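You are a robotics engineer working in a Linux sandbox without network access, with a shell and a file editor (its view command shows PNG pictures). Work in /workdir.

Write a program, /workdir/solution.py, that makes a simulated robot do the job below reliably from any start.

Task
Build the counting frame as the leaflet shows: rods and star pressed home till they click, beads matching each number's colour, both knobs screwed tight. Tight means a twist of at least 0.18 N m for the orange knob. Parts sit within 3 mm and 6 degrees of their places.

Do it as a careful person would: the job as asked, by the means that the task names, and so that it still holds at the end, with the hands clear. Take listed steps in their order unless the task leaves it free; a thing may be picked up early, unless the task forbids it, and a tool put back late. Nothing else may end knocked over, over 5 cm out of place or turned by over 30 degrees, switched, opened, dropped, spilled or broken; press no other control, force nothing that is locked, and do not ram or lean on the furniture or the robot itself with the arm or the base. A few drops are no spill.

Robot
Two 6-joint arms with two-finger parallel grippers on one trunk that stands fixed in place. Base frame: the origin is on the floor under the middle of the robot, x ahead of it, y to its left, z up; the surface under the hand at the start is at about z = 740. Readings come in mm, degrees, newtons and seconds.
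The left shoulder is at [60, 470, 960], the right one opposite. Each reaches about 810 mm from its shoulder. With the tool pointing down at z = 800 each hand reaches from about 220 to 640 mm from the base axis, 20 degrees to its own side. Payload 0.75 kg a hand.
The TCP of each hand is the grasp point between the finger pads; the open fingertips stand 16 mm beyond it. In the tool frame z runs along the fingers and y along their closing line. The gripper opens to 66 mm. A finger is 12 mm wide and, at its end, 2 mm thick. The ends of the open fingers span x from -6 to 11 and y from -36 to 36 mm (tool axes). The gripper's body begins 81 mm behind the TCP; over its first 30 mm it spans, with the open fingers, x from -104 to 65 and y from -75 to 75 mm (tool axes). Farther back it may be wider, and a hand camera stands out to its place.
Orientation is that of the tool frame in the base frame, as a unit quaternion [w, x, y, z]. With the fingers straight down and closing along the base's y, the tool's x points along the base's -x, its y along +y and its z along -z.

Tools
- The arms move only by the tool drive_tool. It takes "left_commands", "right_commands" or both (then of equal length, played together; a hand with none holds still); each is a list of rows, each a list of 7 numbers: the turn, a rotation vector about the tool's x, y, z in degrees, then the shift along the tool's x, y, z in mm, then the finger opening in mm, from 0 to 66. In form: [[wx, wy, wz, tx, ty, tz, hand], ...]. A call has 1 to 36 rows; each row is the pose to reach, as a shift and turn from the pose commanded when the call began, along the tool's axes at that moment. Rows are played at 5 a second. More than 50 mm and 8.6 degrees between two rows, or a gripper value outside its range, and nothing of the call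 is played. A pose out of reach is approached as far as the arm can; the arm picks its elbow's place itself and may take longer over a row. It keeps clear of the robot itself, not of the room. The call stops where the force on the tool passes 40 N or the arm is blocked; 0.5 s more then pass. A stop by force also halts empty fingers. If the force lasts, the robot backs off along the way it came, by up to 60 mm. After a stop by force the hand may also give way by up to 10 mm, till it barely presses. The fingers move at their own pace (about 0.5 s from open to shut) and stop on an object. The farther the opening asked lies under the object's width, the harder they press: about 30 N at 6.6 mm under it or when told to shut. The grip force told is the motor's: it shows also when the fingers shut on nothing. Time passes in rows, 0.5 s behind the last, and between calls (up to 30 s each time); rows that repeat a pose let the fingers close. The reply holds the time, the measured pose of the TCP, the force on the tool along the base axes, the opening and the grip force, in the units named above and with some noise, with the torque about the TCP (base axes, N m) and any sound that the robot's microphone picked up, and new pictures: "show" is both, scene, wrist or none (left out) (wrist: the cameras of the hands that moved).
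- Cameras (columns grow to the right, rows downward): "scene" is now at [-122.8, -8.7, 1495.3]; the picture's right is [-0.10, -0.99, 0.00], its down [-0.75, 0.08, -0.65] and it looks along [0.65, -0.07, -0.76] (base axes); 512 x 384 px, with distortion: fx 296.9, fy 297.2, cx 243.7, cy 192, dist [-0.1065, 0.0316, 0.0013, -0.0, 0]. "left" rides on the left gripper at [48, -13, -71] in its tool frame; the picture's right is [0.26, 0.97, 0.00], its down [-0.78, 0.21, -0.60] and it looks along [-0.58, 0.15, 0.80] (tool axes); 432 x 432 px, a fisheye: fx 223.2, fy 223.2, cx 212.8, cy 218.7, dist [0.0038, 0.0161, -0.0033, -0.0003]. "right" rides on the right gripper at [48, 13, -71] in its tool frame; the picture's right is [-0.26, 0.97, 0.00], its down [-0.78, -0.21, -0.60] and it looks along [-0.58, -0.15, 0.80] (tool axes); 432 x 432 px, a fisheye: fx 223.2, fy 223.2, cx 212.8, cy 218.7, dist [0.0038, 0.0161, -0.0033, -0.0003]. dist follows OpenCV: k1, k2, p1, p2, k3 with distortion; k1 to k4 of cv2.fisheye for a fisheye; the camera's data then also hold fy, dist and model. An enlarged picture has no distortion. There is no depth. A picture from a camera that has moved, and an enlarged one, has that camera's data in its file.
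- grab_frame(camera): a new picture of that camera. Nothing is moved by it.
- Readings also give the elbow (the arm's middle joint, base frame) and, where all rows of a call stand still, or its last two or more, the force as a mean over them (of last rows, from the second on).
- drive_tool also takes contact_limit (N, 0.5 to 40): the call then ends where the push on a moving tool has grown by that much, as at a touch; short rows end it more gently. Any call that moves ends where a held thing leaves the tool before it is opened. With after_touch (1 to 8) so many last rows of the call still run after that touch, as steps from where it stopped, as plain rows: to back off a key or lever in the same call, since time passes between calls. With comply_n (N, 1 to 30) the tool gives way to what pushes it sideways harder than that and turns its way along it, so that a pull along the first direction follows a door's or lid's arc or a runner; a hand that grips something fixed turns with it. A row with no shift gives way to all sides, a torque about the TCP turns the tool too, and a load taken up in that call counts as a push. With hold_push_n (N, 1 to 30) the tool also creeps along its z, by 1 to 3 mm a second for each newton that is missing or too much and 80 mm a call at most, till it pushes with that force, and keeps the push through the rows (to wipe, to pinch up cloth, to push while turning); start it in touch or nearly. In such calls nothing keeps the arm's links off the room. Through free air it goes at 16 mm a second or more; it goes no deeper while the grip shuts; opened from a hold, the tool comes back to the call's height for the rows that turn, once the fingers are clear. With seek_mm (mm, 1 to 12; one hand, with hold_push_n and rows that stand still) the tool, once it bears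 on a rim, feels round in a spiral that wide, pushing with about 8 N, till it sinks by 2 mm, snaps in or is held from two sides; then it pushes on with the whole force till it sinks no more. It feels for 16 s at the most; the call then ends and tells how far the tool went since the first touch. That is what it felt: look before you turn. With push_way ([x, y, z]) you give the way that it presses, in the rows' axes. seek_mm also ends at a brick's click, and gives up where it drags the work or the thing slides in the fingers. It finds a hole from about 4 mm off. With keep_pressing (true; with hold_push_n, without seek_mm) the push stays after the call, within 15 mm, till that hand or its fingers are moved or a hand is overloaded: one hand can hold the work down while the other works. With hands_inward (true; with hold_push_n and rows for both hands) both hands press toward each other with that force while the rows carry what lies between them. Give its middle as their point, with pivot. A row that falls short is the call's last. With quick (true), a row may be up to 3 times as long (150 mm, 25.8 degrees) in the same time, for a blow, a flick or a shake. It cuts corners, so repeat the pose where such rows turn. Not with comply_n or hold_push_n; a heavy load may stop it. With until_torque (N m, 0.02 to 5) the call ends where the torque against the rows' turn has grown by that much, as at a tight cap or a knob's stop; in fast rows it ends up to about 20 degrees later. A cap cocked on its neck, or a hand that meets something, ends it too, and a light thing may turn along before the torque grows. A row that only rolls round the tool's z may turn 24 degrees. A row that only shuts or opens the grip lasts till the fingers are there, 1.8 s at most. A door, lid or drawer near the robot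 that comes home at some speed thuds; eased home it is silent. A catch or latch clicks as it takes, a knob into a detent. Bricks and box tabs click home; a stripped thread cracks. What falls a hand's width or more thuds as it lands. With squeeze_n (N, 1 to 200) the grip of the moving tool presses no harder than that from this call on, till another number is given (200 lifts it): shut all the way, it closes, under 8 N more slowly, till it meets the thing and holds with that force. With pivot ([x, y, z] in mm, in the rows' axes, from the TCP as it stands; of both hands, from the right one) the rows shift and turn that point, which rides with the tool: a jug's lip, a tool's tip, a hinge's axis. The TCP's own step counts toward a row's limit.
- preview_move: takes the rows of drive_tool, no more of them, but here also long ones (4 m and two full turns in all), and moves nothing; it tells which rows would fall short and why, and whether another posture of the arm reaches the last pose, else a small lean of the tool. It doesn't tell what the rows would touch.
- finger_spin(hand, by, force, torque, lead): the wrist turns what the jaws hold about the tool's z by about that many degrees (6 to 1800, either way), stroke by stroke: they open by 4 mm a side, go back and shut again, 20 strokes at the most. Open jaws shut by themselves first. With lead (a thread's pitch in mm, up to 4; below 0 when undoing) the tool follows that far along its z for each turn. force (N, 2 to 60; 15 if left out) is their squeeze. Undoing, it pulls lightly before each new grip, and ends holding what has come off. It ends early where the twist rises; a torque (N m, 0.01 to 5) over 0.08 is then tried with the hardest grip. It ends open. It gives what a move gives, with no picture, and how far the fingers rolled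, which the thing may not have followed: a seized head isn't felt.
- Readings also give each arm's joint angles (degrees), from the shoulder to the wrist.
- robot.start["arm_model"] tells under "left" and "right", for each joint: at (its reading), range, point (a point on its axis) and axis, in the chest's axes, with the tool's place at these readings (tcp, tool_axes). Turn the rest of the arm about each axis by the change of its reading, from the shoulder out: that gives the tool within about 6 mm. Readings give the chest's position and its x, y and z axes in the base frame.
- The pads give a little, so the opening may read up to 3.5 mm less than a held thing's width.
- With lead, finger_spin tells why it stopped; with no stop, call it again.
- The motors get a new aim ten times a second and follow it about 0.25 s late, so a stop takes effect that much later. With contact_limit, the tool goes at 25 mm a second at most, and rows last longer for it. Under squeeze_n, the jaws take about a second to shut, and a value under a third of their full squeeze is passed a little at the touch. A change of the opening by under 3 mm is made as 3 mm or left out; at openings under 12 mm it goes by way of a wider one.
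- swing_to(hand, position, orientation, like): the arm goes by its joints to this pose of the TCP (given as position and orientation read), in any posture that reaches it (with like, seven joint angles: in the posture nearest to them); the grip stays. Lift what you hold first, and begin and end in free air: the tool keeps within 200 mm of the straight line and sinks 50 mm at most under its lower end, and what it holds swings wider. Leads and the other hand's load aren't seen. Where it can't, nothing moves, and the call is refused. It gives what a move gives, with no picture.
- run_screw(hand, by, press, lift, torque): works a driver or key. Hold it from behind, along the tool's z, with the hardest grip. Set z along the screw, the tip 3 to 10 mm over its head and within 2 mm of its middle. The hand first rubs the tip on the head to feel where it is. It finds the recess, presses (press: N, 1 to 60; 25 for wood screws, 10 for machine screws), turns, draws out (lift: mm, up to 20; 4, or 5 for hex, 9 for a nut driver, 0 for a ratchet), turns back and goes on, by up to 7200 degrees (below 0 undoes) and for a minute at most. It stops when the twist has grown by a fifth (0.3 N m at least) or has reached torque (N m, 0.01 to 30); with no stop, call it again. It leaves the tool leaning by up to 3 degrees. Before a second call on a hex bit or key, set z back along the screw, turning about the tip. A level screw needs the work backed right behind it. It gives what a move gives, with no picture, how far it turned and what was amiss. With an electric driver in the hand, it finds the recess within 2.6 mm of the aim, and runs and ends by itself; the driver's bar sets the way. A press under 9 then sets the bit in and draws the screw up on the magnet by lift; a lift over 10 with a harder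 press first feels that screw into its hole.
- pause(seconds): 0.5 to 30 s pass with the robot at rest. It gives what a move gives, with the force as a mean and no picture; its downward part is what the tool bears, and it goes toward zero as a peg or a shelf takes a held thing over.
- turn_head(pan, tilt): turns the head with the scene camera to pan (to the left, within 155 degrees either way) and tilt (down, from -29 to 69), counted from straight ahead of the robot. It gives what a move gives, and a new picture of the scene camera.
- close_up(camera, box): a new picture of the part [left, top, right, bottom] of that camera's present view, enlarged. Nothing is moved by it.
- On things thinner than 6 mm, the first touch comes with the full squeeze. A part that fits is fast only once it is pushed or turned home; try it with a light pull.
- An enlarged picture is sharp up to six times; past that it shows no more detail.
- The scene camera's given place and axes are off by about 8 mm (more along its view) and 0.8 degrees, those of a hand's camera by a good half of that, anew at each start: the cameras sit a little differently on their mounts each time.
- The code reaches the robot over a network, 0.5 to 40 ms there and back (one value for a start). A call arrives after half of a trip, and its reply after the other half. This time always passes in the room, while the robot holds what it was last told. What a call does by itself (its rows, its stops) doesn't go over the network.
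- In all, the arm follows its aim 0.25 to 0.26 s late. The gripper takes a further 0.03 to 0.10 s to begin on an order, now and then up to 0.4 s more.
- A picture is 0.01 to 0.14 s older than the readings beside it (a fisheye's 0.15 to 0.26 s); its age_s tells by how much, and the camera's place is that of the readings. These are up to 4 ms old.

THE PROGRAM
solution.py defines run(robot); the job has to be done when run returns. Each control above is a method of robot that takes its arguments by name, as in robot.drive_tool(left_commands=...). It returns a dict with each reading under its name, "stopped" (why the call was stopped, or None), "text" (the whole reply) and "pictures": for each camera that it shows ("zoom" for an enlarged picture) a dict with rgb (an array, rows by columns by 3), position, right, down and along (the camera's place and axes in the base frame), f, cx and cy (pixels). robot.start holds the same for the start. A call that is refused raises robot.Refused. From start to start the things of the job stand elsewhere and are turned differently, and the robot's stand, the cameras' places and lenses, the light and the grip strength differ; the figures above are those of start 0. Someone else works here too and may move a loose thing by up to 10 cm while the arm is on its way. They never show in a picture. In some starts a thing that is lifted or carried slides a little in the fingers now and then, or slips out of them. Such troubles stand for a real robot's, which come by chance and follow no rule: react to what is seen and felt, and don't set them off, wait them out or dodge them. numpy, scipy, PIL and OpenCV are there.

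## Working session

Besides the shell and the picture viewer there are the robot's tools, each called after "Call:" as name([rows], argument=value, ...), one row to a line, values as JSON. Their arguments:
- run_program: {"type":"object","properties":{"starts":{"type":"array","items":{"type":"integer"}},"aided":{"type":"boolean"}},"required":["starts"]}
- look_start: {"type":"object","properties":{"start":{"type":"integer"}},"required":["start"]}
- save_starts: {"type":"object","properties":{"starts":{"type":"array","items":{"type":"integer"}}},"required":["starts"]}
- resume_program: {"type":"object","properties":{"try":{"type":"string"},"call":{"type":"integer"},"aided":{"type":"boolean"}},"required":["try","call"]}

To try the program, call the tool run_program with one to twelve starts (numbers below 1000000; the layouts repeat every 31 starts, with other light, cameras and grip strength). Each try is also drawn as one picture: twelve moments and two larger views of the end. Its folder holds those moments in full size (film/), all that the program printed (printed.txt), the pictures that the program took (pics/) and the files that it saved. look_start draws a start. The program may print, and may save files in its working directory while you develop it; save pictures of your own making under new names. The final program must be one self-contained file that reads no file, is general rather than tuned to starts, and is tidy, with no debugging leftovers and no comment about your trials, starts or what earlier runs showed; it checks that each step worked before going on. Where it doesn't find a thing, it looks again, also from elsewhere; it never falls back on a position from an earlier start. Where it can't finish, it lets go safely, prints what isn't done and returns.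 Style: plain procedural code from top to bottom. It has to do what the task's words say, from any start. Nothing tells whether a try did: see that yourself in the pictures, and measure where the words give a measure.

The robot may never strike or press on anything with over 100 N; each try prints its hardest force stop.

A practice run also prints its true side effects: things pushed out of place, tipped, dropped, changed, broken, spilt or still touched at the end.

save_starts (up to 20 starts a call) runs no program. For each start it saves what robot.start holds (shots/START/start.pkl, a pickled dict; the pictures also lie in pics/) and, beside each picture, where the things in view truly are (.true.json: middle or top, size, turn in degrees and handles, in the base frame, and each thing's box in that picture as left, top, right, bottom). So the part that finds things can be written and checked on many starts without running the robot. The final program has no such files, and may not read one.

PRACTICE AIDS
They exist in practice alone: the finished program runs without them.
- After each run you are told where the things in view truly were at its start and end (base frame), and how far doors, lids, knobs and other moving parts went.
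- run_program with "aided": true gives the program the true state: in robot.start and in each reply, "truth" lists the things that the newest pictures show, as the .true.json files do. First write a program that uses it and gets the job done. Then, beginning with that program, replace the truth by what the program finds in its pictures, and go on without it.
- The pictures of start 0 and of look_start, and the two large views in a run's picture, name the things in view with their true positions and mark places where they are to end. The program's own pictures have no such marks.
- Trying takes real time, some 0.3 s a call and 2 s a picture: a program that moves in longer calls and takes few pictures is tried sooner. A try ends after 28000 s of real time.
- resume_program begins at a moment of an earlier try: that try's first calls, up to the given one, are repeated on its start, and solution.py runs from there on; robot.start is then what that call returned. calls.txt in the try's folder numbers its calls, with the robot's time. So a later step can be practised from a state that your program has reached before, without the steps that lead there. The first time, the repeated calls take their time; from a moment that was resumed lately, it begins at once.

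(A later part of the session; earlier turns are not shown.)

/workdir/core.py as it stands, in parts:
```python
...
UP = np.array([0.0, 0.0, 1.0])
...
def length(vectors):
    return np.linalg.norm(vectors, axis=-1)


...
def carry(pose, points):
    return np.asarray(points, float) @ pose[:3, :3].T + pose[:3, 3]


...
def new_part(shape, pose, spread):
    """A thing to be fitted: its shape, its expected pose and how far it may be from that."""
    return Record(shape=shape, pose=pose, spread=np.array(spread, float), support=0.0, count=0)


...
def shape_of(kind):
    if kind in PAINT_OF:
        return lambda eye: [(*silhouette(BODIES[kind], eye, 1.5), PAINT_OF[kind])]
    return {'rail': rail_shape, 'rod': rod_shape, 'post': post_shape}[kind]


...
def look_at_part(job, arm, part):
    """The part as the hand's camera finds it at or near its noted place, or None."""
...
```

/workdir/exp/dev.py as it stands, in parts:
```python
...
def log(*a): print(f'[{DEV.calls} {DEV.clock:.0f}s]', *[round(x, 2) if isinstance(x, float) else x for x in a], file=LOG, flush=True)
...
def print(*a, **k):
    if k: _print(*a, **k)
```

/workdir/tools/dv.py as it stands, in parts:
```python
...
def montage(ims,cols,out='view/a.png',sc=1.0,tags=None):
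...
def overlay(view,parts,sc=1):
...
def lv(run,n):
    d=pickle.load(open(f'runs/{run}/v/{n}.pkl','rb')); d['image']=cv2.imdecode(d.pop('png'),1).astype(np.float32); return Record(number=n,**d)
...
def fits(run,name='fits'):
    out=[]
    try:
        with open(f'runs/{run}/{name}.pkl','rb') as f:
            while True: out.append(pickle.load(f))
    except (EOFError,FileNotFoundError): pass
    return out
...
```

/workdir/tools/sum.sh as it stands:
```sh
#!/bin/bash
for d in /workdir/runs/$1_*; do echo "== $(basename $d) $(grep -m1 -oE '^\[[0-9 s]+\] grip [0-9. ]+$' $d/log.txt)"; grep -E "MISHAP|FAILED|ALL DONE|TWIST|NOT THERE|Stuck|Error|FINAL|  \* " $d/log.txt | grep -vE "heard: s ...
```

Call:
run_program(starts=[1,2,4,5,6,9,10,11])

```text
start 1: the program ran to its end; ended at 1586 s after 939 calls; force stops 0; side effects: none; picture: runs/037_start1/film.png
truly, at the start (base frame, mm): counting frame base middle [565.0, 29.0, 813.0], turned -102.0 degrees; purple bead middle [564.0, 343.0, 754.0], turned -95.0 degrees; blue bead middle [438.0, 420.0, 754.0], turned -95.0 degrees; blue bead middle [633.0, 370.0, 754.0], turned -95.0 degrees; red bead middle [501.0, 381.0, 754.0], turned -95.0 degrees; red bead middle [627.0, 304.0, 754.0], turned -95.0 degrees; red bead middle [507.0, 447.0, 754.0], turned -95.0 degrees; green bead middle [433.0, 354.0, 754.0], turned -95.0 degrees; green bead middle [639.0, 436.0, 754.0], turned -95.0 degrees; green bead middle [496.0, 316.0, 754.0], turned -95.0 degrees; green bead middle [580.0, 417.0, 754.0], turned -148.0 degrees; top rail middle [365.0, -94.0, 750.0], turned -81.0 degrees; bead rod middle [485.0, -378.0, 812.0], turned -90.0 degrees; bead rod middle [535.0, -378.0, 812.0], turned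 -90.0 degrees; bead rod middle [585.0, -378.0, 812.0], turned -90.0 degrees; bead rod middle [635.0, -378.0, 812.0], turned -90.0 degrees
truly, at the end (base frame, mm): counting frame base middle [367.0, -2.0, 813.0], turned -95.0 degrees; purple bead middle [391.0, 72.0, 779.0], turned -128.0 degrees; blue bead middle [387.0, 22.0, 779.0], turned -144.0 degrees; blue bead middle [387.0, 23.0, 797.0], turned -128.0 degrees; red bead middle [383.0, -28.0, 779.0], turned -145.0 degrees; red bead middle [383.0, -28.0, 797.0], turned -144.0 degrees; red bead middle [383.0, -27.0, 815.0], turned 172.0 degrees; green bead middle [379.0, -77.0, 815.0], turned 84.0 degrees; green bead middle [379.0, -78.0, 797.0], turned 174.0 degrees; green bead middle [378.0, -77.0, 833.0], turned 98.0 degrees; green bead middle [379.0, -77.0, 779.0], turned 148.0 degrees; top rail middle [385.0, -3.0, 878.0], turned -95.0 degrees; bead rod middle [383.0, -28.0, 815.0], turned -23.0 degrees; bead rod middle [379.0, -78.0, 815.0], turned -63.0 degrees; bead rod middle [387.0, 22.0, 815.0], turned -35.0 degrees; bead rod middle [392.0, 72.0, 815.0], turned -35.0 degrees

start 2: the program ran to its end; ended at 1120 s after 716 calls; force stops 0; side effects: none; picture: runs/037_start2/film.png
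truly, at the start (base frame, mm): counting frame base middle [495.0, 56.0, 813.0], turned -30.0 degrees; purple bead middle [574.0, 326.0, 754.0], turned -94.0 degrees; blue bead middle [447.0, 401.0, 754.0], turned -94.0 degrees; blue bead middle [642.0, 354.0, 754.0], turned -94.0 degrees; red bead middle [510.0, 364.0, 754.0], turned -94.0 degrees; red bead middle [637.0, 289.0, 754.0], turned -94.0 degrees; red bead middle [515.0, 430.0, 754.0], turned -94.0 degrees; green bead middle [442.0, 336.0, 754.0], turned -94.0 degrees; green bead middle [647.0, 420.0, 754.0], turned -94.0 degrees; green bead middle [506.0, 298.0, 754.0], turned -94.0 degrees; green bead middle [574.0, 418.0, 754.0], turned -78.0 degrees; top rail middle [548.0, -223.0, 763.0], turned 2.0 degrees; bead rod middle [479.0, -374.0, 812.0], turned -88.0 degrees; bead rod middle [529.0, -372.0, 812.0], turned -88.0 degrees; bead rod middle [579.0, -370.0, 812.0], turned -88.0 degrees; bead rod middle [629.0, -368.0, 812.0], turned -88.0 degrees
truly, at the end (base frame, mm): counting frame base middle [285.0, 13.0, 813.0], turned -90.0 degrees; purple bead middle [302.0, 87.0, 779.0], turned -122.0 degrees; blue bead middle [303.0, 37.0, 779.0], turned -134.0 degrees; blue bead middle [303.0, 38.0, 797.0], turned -127.0 degrees; red bead middle [303.0, -12.0, 779.0], turned -139.0 degrees; red bead middle [303.0, -13.0, 815.0], turned -138.0 degrees; red bead middle [303.0, -12.0, 797.0], turned -161.0 degrees; green bead middle [303.0, -62.0, 815.0], turned -152.0 degrees; green bead middle [303.0, -62.0, 833.0], turned -170.0 degrees; green bead middle [303.0, -62.0, 797.0], turned -149.0 degrees; green bead middle [303.0, -62.0, 779.0], turned -137.0 degrees; top rail middle [303.0, 12.0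, 878.0], turned 91.0 degrees; bead rod middle [302.0, 88.0, 815.0], turned -44.0 degrees; bead rod middle [302.0, 38.0, 815.0], turned -42.0 degrees; bead rod middle [303.0, -12.0, 815.0], turned -42.0 degrees; bead rod middle [303.0, -62.0, 815.0], turned -42.0 degrees

start 4: the program ran to its end; ended at 1114 s after 684 calls; force stops 0; side effects: none; picture: runs/037_start4/film.png
truly, at the start (base frame, mm): counting frame base middle [497.0, 54.0, 813.0], turned -24.0 degrees; purple bead middle [566.0, 341.0, 754.0], turned 166.0 degrees; blue bead middle [442.0, 389.0, 754.0], turned -91.0 degrees; blue bead middle [640.0, 352.0, 754.0], turned -91.0 degrees; red bead middle [508.0, 355.0, 754.0], turned -91.0 degrees; red bead middle [638.0, 286.0, 754.0], turned -91.0 degrees; red bead middle [509.0, 421.0, 754.0], turned -91.0 degrees; green bead middle [441.0, 323.0, 754.0], turned -91.0 degrees; green bead middle [641.0, 418.0, 754.0], turned -91.0 degrees; green bead middle [506.0, 289.0, 754.0], turned -91.0 degrees; green bead middle [574.0, 387.0, 754.0], turned -91.0 degrees; top rail middle [560.0, -230.0, 763.0], turned 0.0 degrees; bead rod middle [485.0, -378.0, 812.0], turned -90.0 degrees; bead rod middle [535.0, -378.0, 812.0], turned -90.0 degrees; bead rod middle [585.0, -378.0, 812.0], turned -90.0 degrees; bead rod middle [635.0, -378.0, 812.0], turned -90.0 degrees
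truly, at the end (base frame, mm): counting frame base middle [278.0, -10.0, 813.0], turned -89.0 degrees; purple bead middle [295.0, 64.0, 779.0], turned 174.0 degrees; blue bead middle [296.0, 14.0, 779.0], turned -134.0 degrees; blue bead middle [296.0, 15.0, 797.0], turned -138.0 degrees; red bead middle [296.0, -35.0, 779.0], turned -136.0 degrees; red bead middle [297.0, -35.0, 815.0], turned -138.0 degrees; red bead middle [296.0, -35.0, 797.0], turned -151.0 degrees; green bead middle [297.0, -86.0, 833.0], turned 93.0 degrees; green bead middle [297.0, -86.0, 779.0], turned -150.0 degrees; green bead middle [297.0, -86.0, 815.0], turned -166.0 degrees; green bead middle [298.0, -86.0, 797.0], turned -172.0 degrees; top rail middle [296.0, -10.0, 878.0], turned 91.0 degrees; bead rod middle [295.0, 65.0, 815.0], turned -23.0 degrees; bead rod middle [296.0, 15.0, 815.0], turned -43.0 degrees; bead rod middle [296.0, -35.0, 815.0], turned -43.0 degrees; bead rod middle [297.0, -85.0, 815.0], turned -42.0 degrees

start 5: the program ran to its end; ended at 1258 s after 779 calls; force stops 0; side effects: none; picture: runs/037_start5/film.png
truly, at the start (base frame, mm): counting frame base middle [523.0, 56.0, 813.0], turned -171.0 degrees; purple bead middle [593.0, 327.0, 754.0], turned -90.0 degrees; blue bead middle [461.0, 393.0, 754.0], turned -90.0 degrees; blue bead middle [659.0, 360.0, 754.0], turned -90.0 degrees; red bead middle [527.0, 360.0, 754.0], turned -90.0 degrees; red bead middle [659.0, 294.0, 754.0], turned -90.0 degrees; red bead middle [527.0, 426.0, 754.0], turned -90.0 degrees; green bead middle [461.0, 327.0, 754.0], turned -90.0 degrees; green bead middle [659.0, 426.0, 754.0], turned -90.0 degrees; green bead middle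 [527.0, 294.0, 754.0], turned -90.0 degrees; green bead middle [587.0, 416.0, 754.0], turned 61.0 degrees; top rail middle [499.0, -130.0, 750.0], turned 7.0 degrees; bead rod middle [473.0, -383.0, 812.0], turned -93.0 degrees; bead rod middle [523.0, -386.0, 812.0], turned -93.0 degrees; bead rod middle [573.0, -389.0, 812.0], turned -93.0 degrees; bead rod middle [623.0, -392.0, 812.0], turned -93.0 degrees
truly, at the end (base frame, mm): counting frame base middle [278.0, -1.0, 813.0], turned -94.0 degrees; purple bead middle [302.0, 72.0, 779.0], turned -137.0 degrees; blue bead middle [298.0, 22.0, 779.0], turned -178.0 degrees; blue bead middle [298.0, 22.0, 797.0], turned -142.0 degrees; red bead middle [294.0, -28.0, 779.0], turned -141.0 degrees; red bead middle [294.0, -28.0, 815.0], turned -139.0 degrees; red bead middle [294.0, -28.0, 797.0], turned -96.0 degrees; green bead middle [291.0, -77.0, 779.0], turned -140.0 degrees; green bead middle [291.0, -77.0, 833.0], turned -173.0 degrees; green bead middle [291.0, -77.0, 815.0], turned -144.0 degrees; green bead middle [291.0, -77.0, 797.0], turned -5.0 degrees; top rail middle [297.0, -3.0, 878.0], turned 86.0 degrees; bead rod middle [301.0, 73.0, 815.0], turned -47.0 degrees; bead rod middle [295.0, -27.0, 815.0], turned -49.0 degrees; bead rod middle [291.0, -77.0, 815.0], turned -52.0 degrees; bead rod middle [298.0, 23.0, 815.0], turned -29.0 degrees

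start 6: the program ran to its end; ended at 1291 s after 804 calls; force stops 0; side effects: none; picture: runs/037_start6/film.png
truly, at the start (base frame, mm): counting frame base middle [545.0, 72.0, 813.0], turned -97.0 degrees; purple bead middle [570.0, 327.0, 754.0], turned -89.0 degrees; blue bead middle [438.0, 392.0, 754.0], turned -89.0 degrees; blue bead middle [636.0, 361.0, 754.0], turned -89.0 degrees; red bead middle [528.0, 357.0, 754.0], turned -89.0 degrees; red bead middle [637.0, 295.0, 754.0], turned -89.0 degrees; red bead middle [503.0, 426.0, 754.0], turned -89.0 degrees; green bead middle [438.0, 326.0, 754.0], turned -89.0 degrees; green bead middle [635.0, 427.0, 754.0], turned -89.0 degrees; green bead middle [505.0, 294.0, 754.0], turned -89.0 degrees; green bead middle [570.0, 393.0, 754.0], turned -89.0 degrees; top rail middle [543.0, -192.0, 765.0], turned 165.0 degrees; bead rod middle [485.0, -378.0, 812.0], turned -90.0 degrees; bead rod middle [535.0, -378.0, 812.0], turned -90.0 degrees; bead rod middle [585.0, -378.0, 812.0], turned -90.0 degrees; bead rod middle [635.0, -378.0, 812.0], turned -90.0 degrees
truly, at the end (base frame, mm): counting frame base middle [272.0, -14.0, 813.0], turned -96.0 degrees; purple bead middle [297.0, 58.0, 779.0], turned -141.0 degrees; blue bead middle [292.0, 9.0, 779.0], turned -141.0 degrees; blue bead middle [292.0, 9.0, 797.0], turned -141.0 degrees; red bead middle [287.0, -40.0, 779.0], turned -167.0 degrees; red bead middle [287.0, -40.0, 815.0], turned -138.0 degrees; red bead middle [288.0, -40.0, 797.0], turned -103.0 degrees; green bead middle [282.0, -90.0, 797.0], turned -138.0 degrees; green bead middle [282.0, -91.0, 833.0], turned 147.0 degrees; green bead middle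 [282.0, -90.0, 815.0], turned -138.0 degrees; green bead middle [283.0, -90.0, 779.0], turned -8.0 degrees; top rail middle [290.0, -16.0, 878.0], turned -96.0 degrees; bead rod middle [292.0, 9.0, 815.0], turned -35.0 degrees; bead rod middle [297.0, 59.0, 815.0], turned -36.0 degrees; bead rod middle [287.0, -41.0, 815.0], turned -34.0 degrees; bead rod middle [282.0, -90.0, 815.0], turned -35.0 degrees

start 9: the program ran to its end; ended at 1181 s after 741 calls; force stops 0; side effects: none; picture: runs/037_start9/film.png
truly, at the start (base frame, mm): counting frame base middle [506.0, 12.0, 813.0], turned -48.0 degrees; purple bead middle [593.0, 327.0, 754.0], turned -90.0 degrees; blue bead middle [461.0, 393.0, 754.0], turned -90.0 degrees; blue bead middle [659.0, 360.0, 754.0], turned -90.0 degrees; red bead middle [527.0, 360.0, 754.0], turned -90.0 degrees; red bead middle [659.0, 294.0, 754.0], turned -90.0 degrees; red bead middle [527.0, 426.0, 754.0], turned -90.0 degrees; green bead middle [461.0, 327.0, 754.0], turned -90.0 degrees; green bead middle [659.0, 426.0, 754.0], turned -90.0 degrees; green bead middle [527.0, 294.0, 754.0], turned -90.0 degrees; green bead middle [593.0, 393.0, 754.0], turned -90.0 degrees; top rail middle [560.0, -230.0, 763.0], turned 0.0 degrees; bead rod middle [485.0, -378.0, 812.0], turned -90.0 degrees; bead rod middle [535.0, -378.0, 812.0], turned -90.0 degrees; bead rod middle [585.0, -378.0, 812.0], turned -90.0 degrees; bead rod middle [635.0, -378.0, 812.0], turned -90.0 degrees
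truly, at the end (base frame, mm): counting frame base middle [293.0, -11.0, 813.0], turned -95.0 degrees; purple bead middle [316.0, 61.0, 779.0], turned -161.0 degrees; blue bead middle [312.0, 11.0, 779.0], turned -140.0 degrees; blue bead middle [313.0, 11.0, 797.0], turned -139.0 degrees; red bead middle [308.0, -37.0, 779.0], turned -140.0 degrees; red bead middle [308.0, -38.0, 815.0], turned -140.0 degrees; red bead middle [308.0, -37.0, 797.0], turned 158.0 degrees; green bead middle [305.0, -87.0, 833.0], turned 173.0 degrees; green bead middle [305.0, -87.0, 797.0], turned 176.0 degrees; green bead middle [305.0, -87.0, 815.0], turned -94.0 degrees; green bead middle [304.0, -87.0, 779.0], turned -124.0 degrees; top rail middle [310.0, -13.0, 878.0], turned 85.0 degrees; bead rod middle [317.0, 62.0, 815.0], turned -33.0 degrees; bead rod middle [313.0, 12.0, 815.0], turned -51.0 degrees; bead rod middle [308.0, -38.0, 815.0], turned -76.0 degrees; bead rod middle [304.0, -88.0, 815.0], turned -40.0 degrees

start 10: the program ran to its end; ended at 1354 s after 826 calls; force stops 0; side effects: none; picture: runs/037_start10/film.png
truly, at the start (base frame, mm): counting frame base middle [527.0, -12.0, 813.0], turned -89.0 degrees; purple bead middle [566.0, 298.0, 754.0], turned -92.0 degrees; blue bead middle [436.0, 368.0, 754.0], turned -92.0 degrees; blue bead middle [633.0, 328.0, 754.0], turned -92.0 degrees; red bead middle [501.0, 333.0, 754.0], turned -92.0 degrees; red bead middle [631.0, 263.0, 754.0], turned -92.0 degrees; red bead middle [503.0, 399.0, 754.0], turned -92.0 degrees; green bead middle [434.0, 302.0, 754.0], turned -92.0 degrees; green bead middle [635.0, 394.0, 754.0], turned -92.0 degrees; green bead middle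 [499.0, 267.0, 754.0], turned -92.0 degrees; green bead middle [568.0, 364.0, 754.0], turned -92.0 degrees; top rail middle [560.0, -280.0, 763.0], turned 0.0 degrees; bead rod middle [485.0, -428.0, 812.0], turned -90.0 degrees; bead rod middle [535.0, -428.0, 812.0], turned -90.0 degrees; bead rod middle [585.0, -428.0, 812.0], turned -90.0 degrees; bead rod middle [635.0, -428.0, 812.0], turned -90.0 degrees
truly, at the end (base frame, mm): counting frame base middle [283.0, -2.0, 813.0], turned -87.0 degrees; purple bead middle [297.0, 74.0, 779.0], turned -133.0 degrees; blue bead middle [300.0, 24.0, 779.0], turned -132.0 degrees; blue bead middle [300.0, 23.0, 797.0], turned -137.0 degrees; red bead middle [303.0, -25.0, 779.0], turned -142.0 degrees; red bead middle [303.0, -26.0, 815.0], turned -137.0 degrees; red bead middle [303.0, -25.0, 797.0], turned -168.0 degrees; green bead middle [305.0, -75.0, 815.0], turned -129.0 degrees; green bead middle [305.0, -76.0, 833.0], turned -152.0 degrees; green bead middle [306.0, -75.0, 779.0], turned -134.0 degrees; green bead middle [306.0, -75.0, 797.0], turned -164.0 degrees; top rail middle [301.0, -1.0, 878.0], turned 93.0 degrees; bead rod middle [303.0, -26.0, 815.0], turned -28.0 degrees; bead rod middle [306.0, -76.0, 815.0], turned -28.0 degrees; bead rod middle [300.0, 24.0, 815.0], turned -39.0 degrees; bead rod middle [297.0, 74.0, 815.0], turned -38.0 degrees

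start 11: the program ran to its end; ended at 1459 s after 979 calls; force stops 0; side effects: none; picture: runs/037_start11/film.png
truly, at the start (base frame, mm): counting frame base middle [585.0, 20.0, 813.0], turned 91.0 degrees; purple bead middle [575.0, 315.0, 754.0], turned 83.0 degrees; blue bead middle [450.0, 394.0, 754.0], turned -86.0 degrees; blue bead middle [649.0, 373.0, 754.0], turned -86.0 degrees; red bead middle [501.0, 379.0, 754.0], turned 91.0 degrees; red bead middle [653.0, 307.0, 754.0], turned -86.0 degrees; red bead middle [513.0, 431.0, 754.0], turned -86.0 degrees; green bead middle [454.0, 328.0, 754.0], turned -86.0 degrees; green bead middle [645.0, 439.0, 754.0], turned -86.0 degrees; green bead middle [522.0, 299.0, 754.0], turned -86.0 degrees; green bead middle [581.0, 402.0, 754.0], turned -86.0 degrees; top rail middle [533.0, -225.0, 765.0], turned 168.0 degrees; bead rod middle [470.0, -389.0, 812.0], turned -95.0 degrees; bead rod middle [520.0, -393.0, 812.0], turned -95.0 degrees; bead rod middle [569.0, -397.0, 812.0], turned -95.0 degrees; bead rod middle [619.0, -402.0, 812.0], turned -95.0 degrees
truly, at the end (base frame, mm): counting frame base middle [274.0, -9.0, 813.0], turned 86.0 degrees; purple bead middle [251.0, -82.0, 779.0], turned 7.0 degrees; blue bead middle [255.0, -32.0, 779.0], turned -151.0 degrees; blue bead middle [255.0, -32.0, 797.0], turned -155.0 degrees; red bead middle [259.0, 18.0, 779.0], turned -3.0 degrees; red bead middle [259.0, 18.0, 815.0], turned -137.0 degrees; red bead middle [259.0, 17.0, 797.0], turned 151.0 degrees; green bead middle [262.0, 68.0, 779.0], turned -136.0 degrees; green bead middle [261.0, 67.0, 833.0], turned -153.0 degrees; green bead middle [262.0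, 68.0, 797.0], turned -136.0 degrees; green bead middle [262.0, 68.0, 815.0], turned -139.0 degrees; top rail middle [257.0, -7.0, 878.0], turned -94.0 degrees; bead rod middle [254.0, -32.0, 815.0], turned -49.0 degrees; bead rod middle [258.0, 18.0, 815.0], turned -42.0 degrees; bead rod middle [251.0, -82.0, 815.0], turned -44.0 degrees; bead rod middle [262.0, 68.0, 815.0], turned 6.0 degrees
```

```bash
cd /workdir; tools/sum.sh 037 150 12
```

```text
== 037_start1 [55 63s] grip 17.5 30.1
[193 317s]   * drive_tool stopped in row 13 (right hand): the held thing left the tool; the commanded pose is now the measured one
[193 317s] MISHAP stopped in row 13 (right hand): the held thing left the tool; the commanded pose is now the measured one
[783 1327s] TWIST 0.27 0.01
[886 1499s] TWIST 0.33 -0.02
[893 1512s] MISHAP the right hand came down on something
[932 1577s] ALL DONE
[936 1580s] FINAL star off [-0.2   0.39  0.24 -0.26 -0.39 -0.73]
== 037_start10 [54 62s] grip 17.6 32.7
[645 1053s] TWIST 0.37 0.02
[752 1234s] TWIST 0.26 0.03
[759 1246s] MISHAP the right hand came down on something
[819 1345s] ALL DONE
[823 1348s] FINAL star off [-0.72 -0.2   0.6   0.59 -0.23  0.31]
== 037_start11 [56 64s] grip 17.5 32.6
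[155 217s] MISHAP the fingers missed the rod
[390 608s] NOT THERE red
[452 702s] MISHAP the base is not where it was
[506 781s] MISHAP the base is not where it was
[672 1036s] TWIST 0.26 -0.0
[703 1099s] MISHAP the base is not where it was
[724 1123s] MISHAP the base is not where it was
[745 1147s] MISHAP the base is not where it was
[766 1171s] MISHAP the base is not where it was
[787 1195s] MISHAP the base is not where it was
[808 1219s] MISHAP the base is not where it was
[829 1244s] MISHAP the base is not where it was
== 037_start2 [57 63s] grip 17.5 33.0
[422 651s] MISHAP the green is not where it was
[593 921s] TWIST 0.27 -0.02
[680 1054s] TWIST 0.26 0.02
[707 1103s] ALL DONE
[713 1114s] FINAL star off [-0.31 -0.49  0.53 -0.95 -0.3   0.07]
== 037_start4 [58 71s] grip 17.5 33.7
[558 906s] TWIST 0.27 0.02
[653 1062s] TWIST 0.3 0.02
[677 1104s] ALL DONE
[681 1108s] FINAL star off [ 0.37  0.25  0.25  0.37 -0.51  0.27]
== 037_start5 [54 61s] grip 17.6 28.9
[167 240s] MISHAP the right hand came down on something
[449 710s] MISHAP the green is not where it was
[652 1044s] TWIST 0.29 -0.0
[745 1196s] TWIST 0.27 0.01
[772 1248s] ALL DONE
[776 1252s] FINAL star off [ 0.69 -0.34  0.04 -0.12 -0.33  3.46]
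== 037_start6 [54 62s] grip 17.5 32.6
[386 608s] MISHAP the left hand came down on something
[426 674s] MISHAP the left hand came down on something
[544 881s] MISHAP the left hand came down on something
[622 995s] TWIST 0.38 -0.01
[656 1055s] MISHAP a knob does not screw down
[770 1232s] TWIST 0.29 0.01
[797 1283s] ALL DONE
[801 1285s] FINAL star off [ 0.3  -0.37  0.25  0.01 -0.31  0.67]
== 037_start9 [54 62s] grip 17.5 33.2
[201 301s] MISHAP the fingers missed the rod
[615 974s] TWIST 0.32 0.01
[704 1115s] TWIST 0.37 0.04
[734 1172s] ALL DONE
[738 1175s] FINAL star off [-0.2   0.07  0.33 -0.2  -0.55  1.62]
```

```bash
cd /workdir; cat > tools/lg.sh <<'E'
#!/bin/bash
# lg.sh RUN_startN from to [width]
grep -vE "   way" /workdir/runs/$1/log.txt | awk -F'[][ ]' -v a=$2 -v b=$3 '$2>=a && $2<=b' | sed -E 's/ +/ /g; s/\[ /[/g; s/^\[([0-9]+) [0-9]+s\]/\1/' | cut -c1-${4:-150}
E
chmod +x tools/lg.sh; tools/lg.sh 037_start11 148 156; echo; tools/lg.sh 037_start11 374 412; echo; tools/lg.sh 037_start11 440 452; echo;  tools/lg.sh 037_start11 496 506; echo; tools/lg.sh 037_start11 692 724; python3 tools/dv.py 037_start11 152 390 452 506 703 724
```

```text
149 look rod support 0.92 48 step [-2.95 1.47 -2.83 -0.04 -0.33 -0. ]
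150 settle [-1.06 2.16 -0.72 0. -0. 0.09]
151 settle [-0.88 0.64 1.56 0. 0. 0.07]
152 grip 0.0 [0.48 -0.03 -1.67 -0.04 -0.02 -0.18] 25.6
155 MISHAP the fingers missed the rod

374 settle [-1.51 1.87 -1.68 0. 0. 0.31]
375 settle [-0.59 0.07 -1.72 0. 0. -0.08]
376 grip 28.3 [0.5 -0.27 1.68 -0.15 -0.36 0.17] 32.8
377 hover 2.95 [-65.7 19.67 96.93 -1.26 43.85 -3.21]
380 frame 0.84 235 241 [0. 0. 0.] [-0.61 0.45 -0.52 0.03 -0.38 -0.09]
381 load red support 0.69 46 1 step [-0.02 -0.4 -0.76 0.11 -0.6 -0.1 ] grip [2. -0.4 12.98]
382 settle [-0.37 -0.35 0.58 -0. -0. 0.1 ]
383 mate [0. 0. 0.] [-1.29 0.07 0.06 -0. 0. -0.2 ] depth 12.06 [0.6 -0.3 0.9] 28.3
384 slid 45 43.79 [0.9 -0.1 -0.6]
389 frame 0.8 212 227 [0. 0. 0.] [-0.6 0.48 -1. 0.03 -0.38 -0.08]
390 seated red 0.33 22 [-0.22 0.98 0.3 -0.01 0.46 -0. ]
390 NOT THERE red
403 survey [('rail', 533, -229, 760, 1.0, 1.0), ('knob', 533, -325, 755, 1.0, 1.0), ('knob', 463, -319, 755, 1.0, 1.0), ('star', 623, -333, 749, 1.0, 

441 frame 0.93 240 259 [0. 0. 0.] [-0.54 1.1 -1.58 0.01 -0.54 -0.09]
442 seated red 0.59 39 [0.73 0.22 0.07 0.3 0.69 0. ]
442 CHECKPOINT green_bead_1
442 plans green 5.8 5.8 None
442 PICK green left 5.8 48.0 [-17.76 32.89 102.76 -4.77 45.64 0.41] tilt 0.58 [457.81 325.33 751.14]
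445 look green support 0.96 64 step [0.71 -0.19 -0.81 0.05 -0.66 0. ]
446 settle [-2.46 0.25 -0.93 0. 0. 0.18]
447 settle [-0.25 -0.66 0.88 0. 0. -0.16]
448 grip 28.3 [0.62 0.53 -0.97 -0.11 -0.22 0.15] 33.0
449 hover 2.9 [-62.12 23.52 88.52 -4.44 68.5 2.35]
452 MISHAP the base is not where it was

496 seated green 0.53 35 [0.31 -0.25 0.45 0.47 0.76 0. ]
496 CHECKPOINT green_bead_3
496 plans green 5.77 5.77 None
496 PICK green left 5.77 48.0 [-5.26 50.27 67.68 -5.4 64.09 -1.91] tilt 1.54 [586. 398.69 751.06]
499 look green support 0.94 63 step [0.88 -0.57 -1.8 0.26 -1.34 0. ]
500 settle [-1.71 -0.93 0.81 -0. 0. -0. ]
501 settle [-0.14 -1.38 -1.8 -0. 0. -0. ]
502 grip 28.7 [0.28 0.18 2.17 -0.09 -0.1 0.12] 32.5
503 hover 2.89 [-62.1 23.35 88.15 -4.49 69.18 2.41]
506 MISHAP the base is not where it was

694 look knob support 1.0 62 step [-0.24 0.95 -4.05 -0.78 -1.42 -0. ]
695 settle [-1.56 -1.07 2.34 0. 0. -0.27]
696 settle [-0.17 -1.15 1.17 -0. -0. -0.07]
697 settle [-0.76 0.64 -0.86 0. 0. -0.03]
698 settle [-0.01 -0.24 -0.47 -0. 0. 0.06]
699 grip 26.2 [0.38 -0.24 0.5 0.02 -0.2 0.03] 33.6
700 hover 2.88 [-59.23 15.34 98.38 -4.22 66.95 5.28]
703 MISHAP the base is not where it was
721 survey [('star', 623, -333, 749, 1.0, 1.0)]
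721 hover 2.87 [-59.37 15.56 98.04 -4.22 67.06 6.57]
724 MISHAP the base is not where it wasTraceback (most recent call last):
  File "/workdir/tools/dv.py", line 59, in <module>
    show(run,ns,min(4 if len(ns)<13 else 6,len(ns)),1.0 if len(ns)<4 else .7 if len(ns)<13 else .5); print(ns)
    ~~~~^^^^^^^^^^^^^^^^^^^^^^^^^^^^^^^^^^^^^^^^^^^^^^^^^^^^^^^^^^^^^^^^^^^^^^^^^^^^^^^^^^^^^^^^^^^
  File "/workdir/tools/dv.py", line 54, in show
    v=lv(run,n); G=sorted([f for f in F if f[0]==n],key=lambda f:-f[4]); G=list({g[1]:g for g in G[::-1]}.values()) if v.side!='scene' else G; ims.append(overlay(v,[new_part(shape_of(k),P,[1]*6) for m,k,_,P,s in G]+[new_part(lambda e,S=S:S,P,[1]*6) for m,P,S in fits(run,'frames') if m==n]))
  File "/workdir/tools/dv.py", line 39, in lv
    d=pickle.load(open(f'runs/{run}/v/{n}.pkl','rb')); d['image']=cv2.imdecode(d.pop('png'),1).astype(np.float32); return Record(number=n,**d)
                  ~~~~^^^^^^^^^^^^^^^^^^^^^^^^^^^^^^
FileNotFoundError: [Errno 2] No such file or directory: 'runs/037_start11/v/152.pkl'
```

```bash
cd /workdir; python3 tools/dv.py 037_start11 149 389 390 452 506 703 724 441; grep -E "calibration|survey" runs/037_start11/log.txt | head -3 | cut -c1-330;  tools/lg.sh 037_start11 120 149 170
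```

```text
[149, 389, 390, 452, 506, 703, 724, 441]
[51 51s] survey [('rod', 452, -384, 811, 1.0, 0.98), ('rod', 567, -404, 811, 1.0, 0.96), ('rod', 517, -399, 811, 1.0, 0.96), ('rod', 617, -409, 811, 1.0, 0.94), ('rail', 529, -230, 762, 1.0, 1.0), ('knob', 530, -326, 755, 1.0, 1.0), ('knob', 460, -319, 755, 1.0, 1.0), ('star', 620, -335, 750, 1.0, 1.0), ('purple', 578, 312, 751,
[140 196s] calibration 0.73 [274.07 -15.53  88.29] 739.21
[145 196s] survey [('rod', 518, -398, 811, 1.0, 0.97), ('rod', 617, -407, 811, 1.0, 0.96), ('rod', 468, -393, 811, 1.0, 0.96), ('rod', 568, -402, 811, 1.0, 0.9), ('rail', 532, -229, 759, 1.0, 1.0), ('knob', 460, -318, 755, 1.0, 1.0), ('knob', 531, -325, 754, 1.0, 0.98), ('star', 621, -334, 749, 1.0, 1.0), ('purple', 579, 312, 75
140 calibration 0.73 [274.07 -15.53 88.29] 739.21
145 survey [('rod', 518, -398, 811, 1.0, 0.97), ('rod', 617, -407, 811, 1.0, 0.96), ('rod', 468, -393, 811, 1.0, 0.96), ('rod', 568, -402, 811, 1.0, 0.9), ('rail', 532, -
145 CHECKPOINT rod_1
145 plans rod 5.84 5.84 None
145 PICK rod right 5.84 26.0 [5.85 48.3 51.44 2.73 79.55 4.54] tilt 0.21 [617.2 -407.11 811.25]
149 look rod support 0.92 48 step [-2.95 1.47 -2.83 -0.04 -0.33 -0. ]
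```

View /workdir/view/a.png

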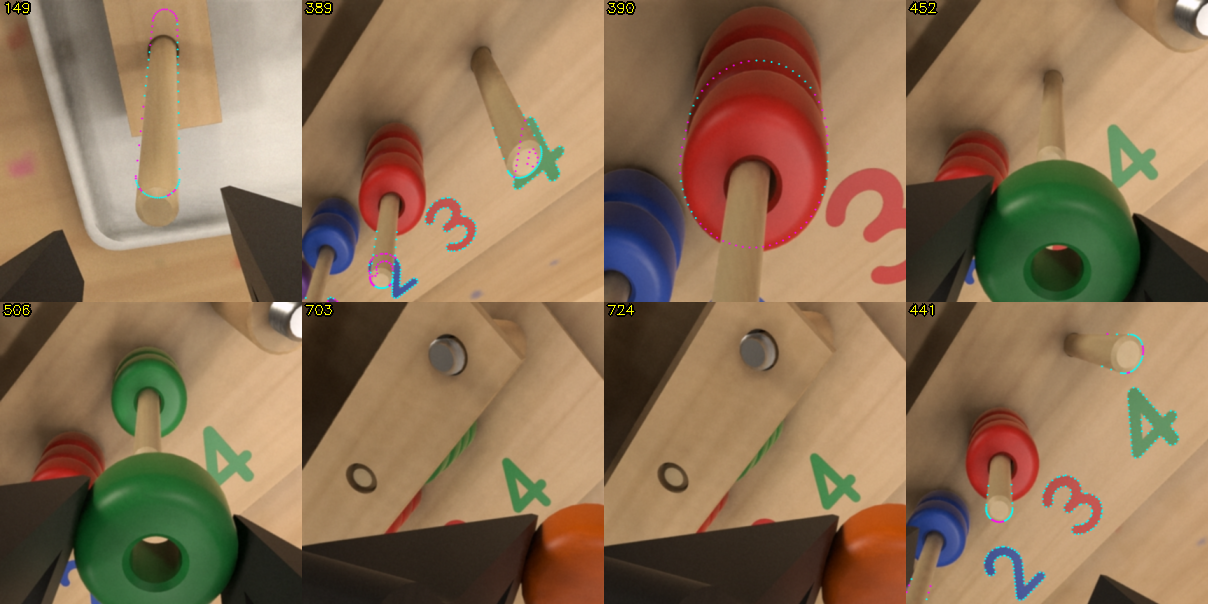

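```bash
cd /workdir; tools/lg.sh 037_start1 140 146 200 | grep -E "state|calib"; grep -E "state|pulled" runs/037_start1/log.txt | cut -c1-140; tools/lg.sh 037_start1 183 193; tools/lg.sh 037_start1 194 232 260 | grep -E "survey|PICK|MISH|plans|load|hover"; echo; tools/lg.sh 037_start1 889 893; echo; tools/lg.sh 037_start10 755 759; tools/lg.sh 037_start10 760 800 | grep -E "PICK|plans|look|settle|grip"; echo; tools/lg.sh 037_start5 160 167; echo; tools/lg.sh 037_start6 380 386; tools/lg.sh 037_start6 420 426; tools/lg.sh 037_start6 538 544; echo; tools/lg.sh 037_start6 610 656 | grep -E "twists|TWIST|height|MISH"; echo; tools/lg.sh 037_start9 192 201
```

```text
141 state [388.23 8.25 -85.36] pull [1. 225. 20.] expect [383. -4.17 -89.58]
[50 49s] state [ 567.79   25.5  -102.03] pull [  0. 195.  80.] expect [528.64  -2.86 -83.89]
[56 65s] pulled [ 2.26  9.02 -7.07  0.2   0.41  0.95] 17.5 [2.8 0.3 0.1]
[63 76s] state [525.26   5.33 -88.4 ] pull [  0. 165. 130.] expect [462.78  48.04 -58.45]
[69 90s] pulled [-0.73  0.34 -6.15  0.68  0.48 -0.77] 17.5 [ 3.9 -3.6  0.4]
[76 100s] state [458.05  44.27 -61.07] pull [  0. 210.  20.] expect [450.74  38.53 -56.01]
[82 111s] pulled [ 4.35  3.88 -1.69  0.19 -0.5   0.94] 17.5 [2.3 0.7 0.1]
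[89 122s] state [450.49  41.15 -57.76] pull [  1. 210. 130.] expect [400.76   4.64 -90.26]
[95 136s] pulled [-1.77 -0.61 -6.53  0.01  0.7  -0.17] 17.5 [2.4 6.4 0.5]
[102 147s] state [392.74   2.96 -86.54] pull [ 0. 45. 20.] expect [400.1   17.87 -89.71]
[108 157s] pulled [-3.12 -3.35 -1.47 -0.24 -0.07 -0.03] 17.5 [ 1.4 -2.7 -0.1]
[115 168s] state [396.92  14.77 -89.21] pull [  1.   0. 130.] expect [469.11 -11.04 -59.46]
[121 181s] pulled [-2.25  0.36 -4.56 -0.37  0.64  0.32] 17.5 [-0.2  1.9 -0.2]
[128 193s] state [466.09 -12.64 -61.42] pull [  1. 180. 130.] expect [395.82  11.31 -91.67]
[134 208s] pulled [ 3.84 -5.49 -7.9  -0.76  0.43 -0.24] 17.5 [ 2.2  0.2 -0.2]
[141 218s] state [388.23   8.25 -85.36] pull [  1. 225.  20.] expect [383.    -4.17 -89.58]
[148 231s] pulled [ 0.62  0.02 -1.82  0.17 -0.19  0.56] 17.5 [-0.9  0.6 -0.4]
[155 242s] state [382.89  -3.96 -89.93] pull [ 1. 60. 20.] expect [385.94  12.13 -86.66]
[162 255s] pulled [ 2.98 -6.89 -1.27 -0.54  0.02 -0.17] 17.5 [-0.2 -1.5 -0.5]
[169 266s] state [390.83   6.75 -87.75] pull [  1.  15. 130.] expect [455.69   9.97 -55.79]
[177 284s] pulled [-1.52  0.52 -6.65 -0.07  0.77  0.07] 17.5 [-2.2  0.4 -2.2]
[184 295s] state [456.92  18.56 -59.25] pull [  1. 195. 130.] expect [394.56  11.72 -91.58]
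[200 326s] state [408.66  16.5  -78.9 ] pull [  1. 195.  45.] expect [389.07  10.7  -90.34]
[206 338s] pulled [ 4.48 -4.83 -3.48 -0.51  0.04 -0.34] 17.5 [-1.4 -3.3 -0.4]
[213 350s] state [388.29   7.04 -88.59] pull [  1.  15. 130.] expect [452.56  11.02 -56.54]
[220 365s] pulled [-2.58  0.5  -7.08  0.05  0.77 -0.31] 17.5 [ 1.   3.  -2.6]
[227 378s] state [452.23  19.8  -59.98] pull [  1. 180. 130.] expect [380.57  45.13 -89.87]
[235 396s] pulled [ 2.6  -5.78 -7.61 -0.7   0.36 -0.34] 17.5 [ 1.1 -1.   0. ]
[242 406s] state [373.73  41.03 -85.36] pull [  1. 225.  20.] expect [368.5   28.6  -89.57]
[251 425s] pulled [ 4.48  5.28 -1.27  0.32  0.22  0.32] 17.5 [ 1.1  3.8 -0.6]
[258 436s] state [369.86  33.86 -87.97] pull [  1. 270.  45.] expect [373.86 -10.47 -89.85]
[264 448s] pulled [-2.71  2.48 -3.58  0.07  0.22  0.69] 17.5 [-0.7  3.   0.7]
184 state [456.92 18.56 -59.25] pull [1. 195. 130.] expect [394.56 11.72 -91.58]
187 post right support 0.67 shift [0.34 -1.49 -1.19] joints [37.81 50.08 37.23 5.99 78.84 -18.45]
188 settle [-1.75 2.1 1.59 0. -0. -0.1 ]
189 settle [0.28 0.06 2.39 -0. -0. 0.22]
190 settle [-1.05 -0.51 2.58 0. -0. 0.15]
191 settle [0.77 0.28 0.1 0. -0. -0.03]
192 grip 17.5 29.8
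193 * drive_tool stopped in row 13 (right hand): the held thing left the tool; the commanded pose is now the measured one
193 MISHAP stopped in row 13 (right hand): the held thing left the tool; the commanded pose is now the measured one

889 CHECKPOINT the_star
889 plans star 4.67 4.67 None
889 PICK star right 4.67 62.0 [18.92 51.86 68.04 -11.73 43.75 34.29] tilt 19.72 [633.91 -308.72 750.36]
892 look star support 0.96 106 step [-0.01 0.38 3.08 0.38 -0.33 -0.15]
893 settle [-14.01 -11.05 -12.74 0. 0. -3.03]
893 MISHAP the right hand came down on something

755 CHECKPOINT the_star
755 plans star 5.23 5.23 None
755 PICK star right 5.23 62.0 [12.78 54.38 60.62 -3.51 55.16 23.01] tilt 9.04 [631. -358.19 749.49]
758 look star support 0.99 111 step [-2.88 1.59 3.32 0.04 -1.64 0.06]
759 settle [-13.87 -8.77 -11.27 0. 0. -1.59]
759 MISHAP the right hand came down on something
771 plans star 4.83 4.83 None
771 PICK star right 4.83 62.0 [12.88 55.85 57.61 -3.89 56.96 23.45] tilt 8.94 [636.4 -357.46 749.6 ]
774 look star support 1.0 112 step [-2.69 1.49 3.38 -0.57 -1.26 0.02]
775 settle [-3.05 -0.94 -1.04 -0. 0. -0.14]
776 settle [-0.09 0.23 1.56 -0. -0. -0.14]
777 grip 42.6 [0.21 -0.26 -1.45 0.13 0.09 0.14] 33.1
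782 load star support 0.83 91 1 step [0.59 0.31 -0.95 0.35 -0.23 3.13] grip [0.82 -3.69 10.05]
783 settle [0.07 -0.52 1.24 -0. -0. 0.11]
794 load star support 0.83 91 1 step [0.03 -0.06 -0.08 0.21 0.49 0.19] grip [0.85 -3.75 9.97]
795 settle [0.54 -1.87 0.47 0. -0. 0.04]
796 settle [-1. 0.29 -1.02 -0. 0. 0.15]
797 settle [0.64 1.04 1.66 0. -0. 0.05]
798 settle [0.19 -0.01 -0.22 -0. 0. 0.05]

160 settle [-1.51 -0.68 -0.02 -0. 0. -0.08]
161 grip 6.5 [1.34 0.74 0.06 0.26 -0.21 -0.02] 29.8
162 hover 2.91 [68.26 47.95 49.04 -2.47 70.53 -5.88]
165 frame 1.0 162 162 [0. 0. 0.] [0.13 -0.65 -0.55 0. -0.04 0.1 ]
166 load rod support 0.96 50 21 step [-3.32 0.11 0.67 0.33 -3.83 -0.04] grip [6.74 0.11 50.7 ]
167 settle [-1.56 -3.69 -7.39 -0. 0. -0.01]
167 MISHAP the right hand came down on something

380 hover 2.31 [-67.33 49.86 42.55 -0.18 79.79 -1.55]
383 frame 0.88 192 218 [0. 0. 0.] [-1.65 -2.23 0.38 0.12 0.08 -0.14]
384 load green support 0.65 44 1 step [0.09 -0.12 -0.54 0.3 -1.98 -0.04] grip [0.16 -0.12 11.49]
385 settle [-1.57 -0.14 3.74 -0. -0. -0.12]
386 settle [0.29 2.71 -7.47 0. 0. -0.17]
386 MISHAP the left hand came down on something
420 grip 28.6 [-0.14 0.13 0.2 -0.05 0.02 0.24] 33.3
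421 hover 2.0 [-67.53 50.28 41.63 -0.12 80.33 -1.81]
424 frame 0.96 205 214 [0. 0. 0.] [-0.33 -0.5 -0.08 -0.25 -0.29 0. ]
425 load green support 0.71 48 1 step [-0.35 -0.09 -1.23 0.33 -1.1 0.01] grip [-0.04 -0.09 11.47]
426 settle [-0.65 2.02 -9.12 0. 0. 0.11]
426 MISHAP the left hand came down on something
543 look knob support 0.98 62 step [0.45 0.34 -1.05 -0.17 -0.37 0. ]
544 settle [-1.29 3.04 -8.4 0. 0. 0.87]
544 MISHAP the left hand came down on something

615 knob height -0.16 True
622 twists [0.28 0.31 0.26 0.38 0.36 0.43 0.49]
622 TWIST 0.38 -0.01
653 knob height 7.47 False
656 MISHAP a knob does not screw down

194 look rod support 0.89 48 step [-2.75 1.8 -2.09 0.52 -0.07 0. ]
195 settle [-2.74 0.13 -1.19 0. -0. -0.28]
196 settle [2.21 0.58 2.17 0. -0. 0. ]
197 settle [0.72 0. 0.89 0. -0. 0.35]
198 grip 0.2 [-0.32 -0.3 -0.79 -0.02 0.05 -0.34] 33.1
201 MISHAP the fingers missed the rod
```

```bash
cd /workdir; tools/lg.sh 037_start6 640 656; tools/lg.sh 037_start6 657 690 | grep -E "knob"; echo; tools/lg.sh 037_start5 748 776 | grep -vE "CHECK"; grep -h seated runs/037_*/log.txt runs/032_*/log.txt | awk '{print $5}' | sort -n | head -12 | tr '\n' ' '; python3 - <<'E'
import sys; sys.path.insert(0,'tools')
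from dv import *
ims=[]
for run,n in(('037_start1',892),('037_start10',758),('037_start10',774),('037_start9',194),('037_start6',653)):
    F=sorted([f for f in fits(run) if f[0]==n],key=lambda f:-f[4]); v=lv(run,n)
    ims.append(overlay(v,[new_part(shape_of(F[0][1]),F[0][3],[1]*6)]))
montage(ims,5,sc=.6)
E
```

```text
640 settle [-1.59 -0.33 0.69 0. -0. 0.16]
641 settle [-0.13 0.1 -1.49 0. -0. 0.16]
642 mate knob [-0.71 0.77 -1.09 0. -0. -0.21] depth 0.91 [0.7 -0.4 2.9] 26.3
643 thread [0.72 -0.74 -0.91] [0.5 0. 13.4]
644 thread [0.65 -0.19 -1.6 ] [-1.3 -1.2 12. ] 26.3
649 look knob support 0.97 61 step [0.48 1.76 2.47 0.19 0.03 -0. ]
650 settle [-0.45 0.69 2.54 0. -0. 0.07]
651 settle [-0.76 0.89 1.25 0. -0. 0.06]
652 settle [-0.84 0.31 0.44 0. -0. 0.2 ]
653 knob grip 26.5 [-0.46 1.51 -1.22] [-0.64 0.18 0.44]
653 knob height 7.47 False
656 MISHAP a knob does not screw down

748 plans star 4.91 4.91 None
748 PICK star right 4.91 62.0 [15.41 53.55 62.56 -1.27 52.86 -9.94] tilt 9.02 [619.05 -327.01 749.61]
751 look star support 0.97 110 step [-3.36 1.44 3.86 0.07 -1.31 -0.09]
752 settle [-12.42 -18.74 2.07 0. -0. -3.6 ]
753 settle [-9.39 -14.02 0.58 0. -0. -1.29]
754 settle [-5.5 -10.91 1.89 0. 0. -0.73]
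755 settle [-4.64 -8.93 -2.77 0. 0. -0.35]
756 grip 42.5 [5. 8.98 2.95 -0.53 -0.16 0.35] 30.0
757 hover 2.83 [64.07 32.86 71.13 0.12 64.57 -25.4 ]
760 frame 0.73 131 131 [0. 0. 0.] [-0.79 -2.9 0.11 -0.02 -0. -1.47]
761 load star support 0.91 100 1 step [-2.46 -0.01 -0.54 0.77 -1.19 4.74] grip [6.34 3.99 13.39]
762 settle [7.54 -0.63 4.16 0. -0. -3.4 ]
763 settle [3.69 -1.19 0.82 0. -0. -1.18]
764 settle [1.04 -1.08 -0.33 0. -0. -0.62]
765 settle [0.52 0.61 0.87 0. -0. -0.19]
766 mate [0. 0. 0.] [-0.07 -0.02 -0.45 0. 0. -0.03] depth 7.55 [2. 1.1 0.1] 42.5
767 slid 9.0 7.72 [0.7 2.6 1.9]
768 press 9 [6.64 -1.32 -0.98] [0.9 2.2 13.4] False
769 * drive_tool heard: snap
769 press 15 [6.21 -1.58 -0.06] [4. 5.3 21.2] True
772 ALL DONE
775 frame 0.98 196 201 [0. 0. 0.] [-1.81 -1. 0.09 -0. 0.01 -0.46]
776 look star support 0.9 102 step [0.69 -0.34 0.04 -0.12 -0.33 3.46]
776 FINAL star off [0.69 -0.34 0.04 -0.12 -0.33 3.46]
0.33 0.37 0.38 0.39 0.41 0.41 0.41 0.42 0.42 0.42 0.42 0.43 Traceback (most recent call last):
  File "<stdin>", line 5, in <module>
  File "/workdir/tools/dv.py", line 39, in lv
    d=pickle.load(open(f'runs/{run}/v/{n}.pkl','rb')); d['image']=cv2.imdecode(d.pop('png'),1).astype(np.float32); return Record(number=n,**d)
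                  ~~~~^^^^^^^^^^^^^^^^^^^^^^^^^^^^^^
FileNotFoundError: [Errno 2] No such file or directory: 'runs/037_start6/v/653.pkl'
```

View /workdir/view/a.png

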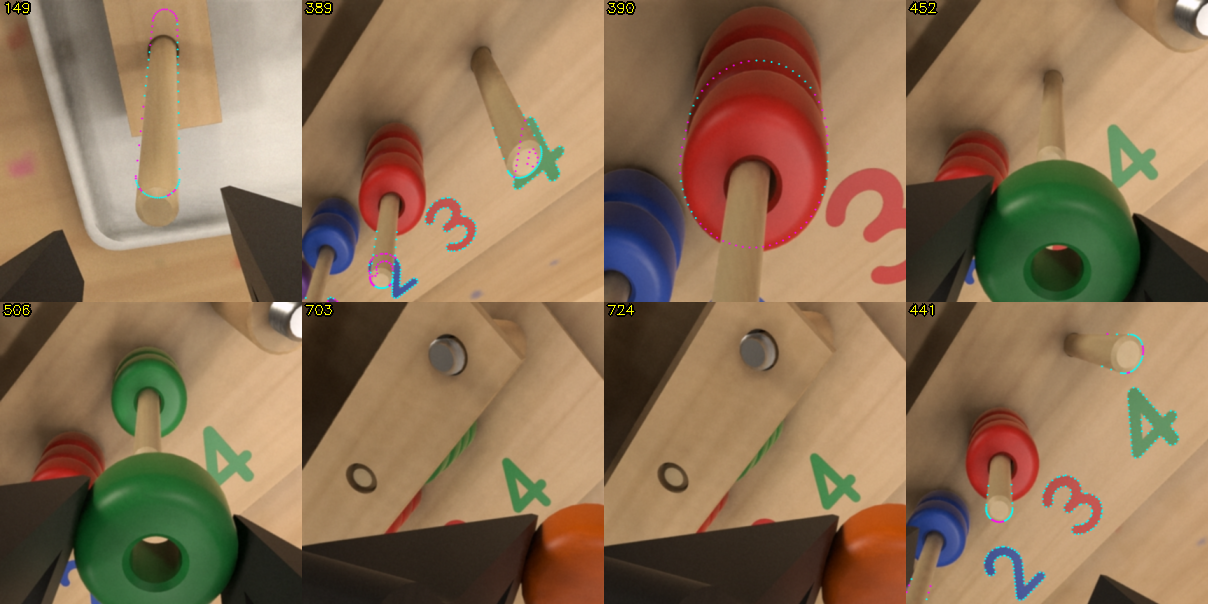

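```bash
cd /workdir; ls shots | tr '\n' ' '; ls shots/1 shots/1/pics; cat > tools/rods.py <<'E'
import sys; sys.path.insert(0,'/workdir/tools')
from dv import *
import re,glob,json,core
def cases():
    out=[]
    for d in sorted(glob.glob('runs/03[27]_start*')+glob.glob('runs/0[4-9]?_start*')):
        run=d[5:]; s=int(run.split('start')[1])%31
        try: T=json.load(open(glob.glob(f'shots/{s}/pics/*scene*.true.json')[0]))
        except Exception: continue
        T=T if isinstance(T,list) else T.get('things')
        R=np.array([t['middle'] for t in T if 'rod' in t['name']])
        F=fits(run)
        for l in open(d+'/log.txt'):
            m=re.match(r'\[(\d+) \d+s\] look rod',l)
            if m:
                n=int(m[1]); g=[f for f in F if f[0]==n][0][2]
                if g[2,3]<814 and g[0,3]>430 and len(R): out.append((run,n,g,R[length(R-g[:3,3]).argmin()]))
    return out
if __name__=='__main__':
    E=[]
    for run,n,g,t in cases():
        v=lv(run,n); core.look=lambda *a: v; core.log=lambda *a: None
        seen=core.look_at_part(None,None,Record(kind='rod',pose=g))
        e=carry(seen.pose,UP*48)-t-UP*48 if seen else np.full(3,99); E.append(e)
        if length(e[:2])>2.8: print(run,n,'guess',g[:3,3]-t,'err',e,seen and round(seen.support,2))
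    E=np.array(E); print(len(E),'median',np.median(E,0),'rms',np.sqrt((E**2).mean(0)))
E
python3 tools/rods.py
```

```text
0 1 10 11 12 13 14 15 16 17 18 19 2 3 31 32 33 34 4 5 6 7 8 9 shots/1:
pics
start.pkl

shots/1/pics:
000_left.json
000_left.png
000_left.true.json
000_right.json
000_right.png
000_right.true.json
000_scene.json
000_scene.png
000_scene.true.jsonTraceback (most recent call last):
  File "/workdir/tools/rods.py", line 21, in <module>
    for run,n,g,t in cases():
                     ~~~~~^^
  File "/workdir/tools/rods.py", line 11, in cases
    R=np.array([t['middle'] for t in T if 'rod' in t['name']])
                ~^^^^^^^^^^
KeyError: 'middle'
```

```bash
cd /workdir; python3 -c "
import json;T=json.load(open('shots/1/pics/000_scene.true.json'));T=T if isinstance(T,list) else T['things'];print([t for t in T if 'rod' in t['name']][0])"
```

```text
{'name': 'bead rod', 'centre': [485.0, -378.0, 812.0], 'size': [8.0, 8.0, 126.0], 'yaw': -90.0, 'tilt': 0, 'foot_top_z': [749.0, 875.0], 'box': [356, 182, 368, 206]}
```

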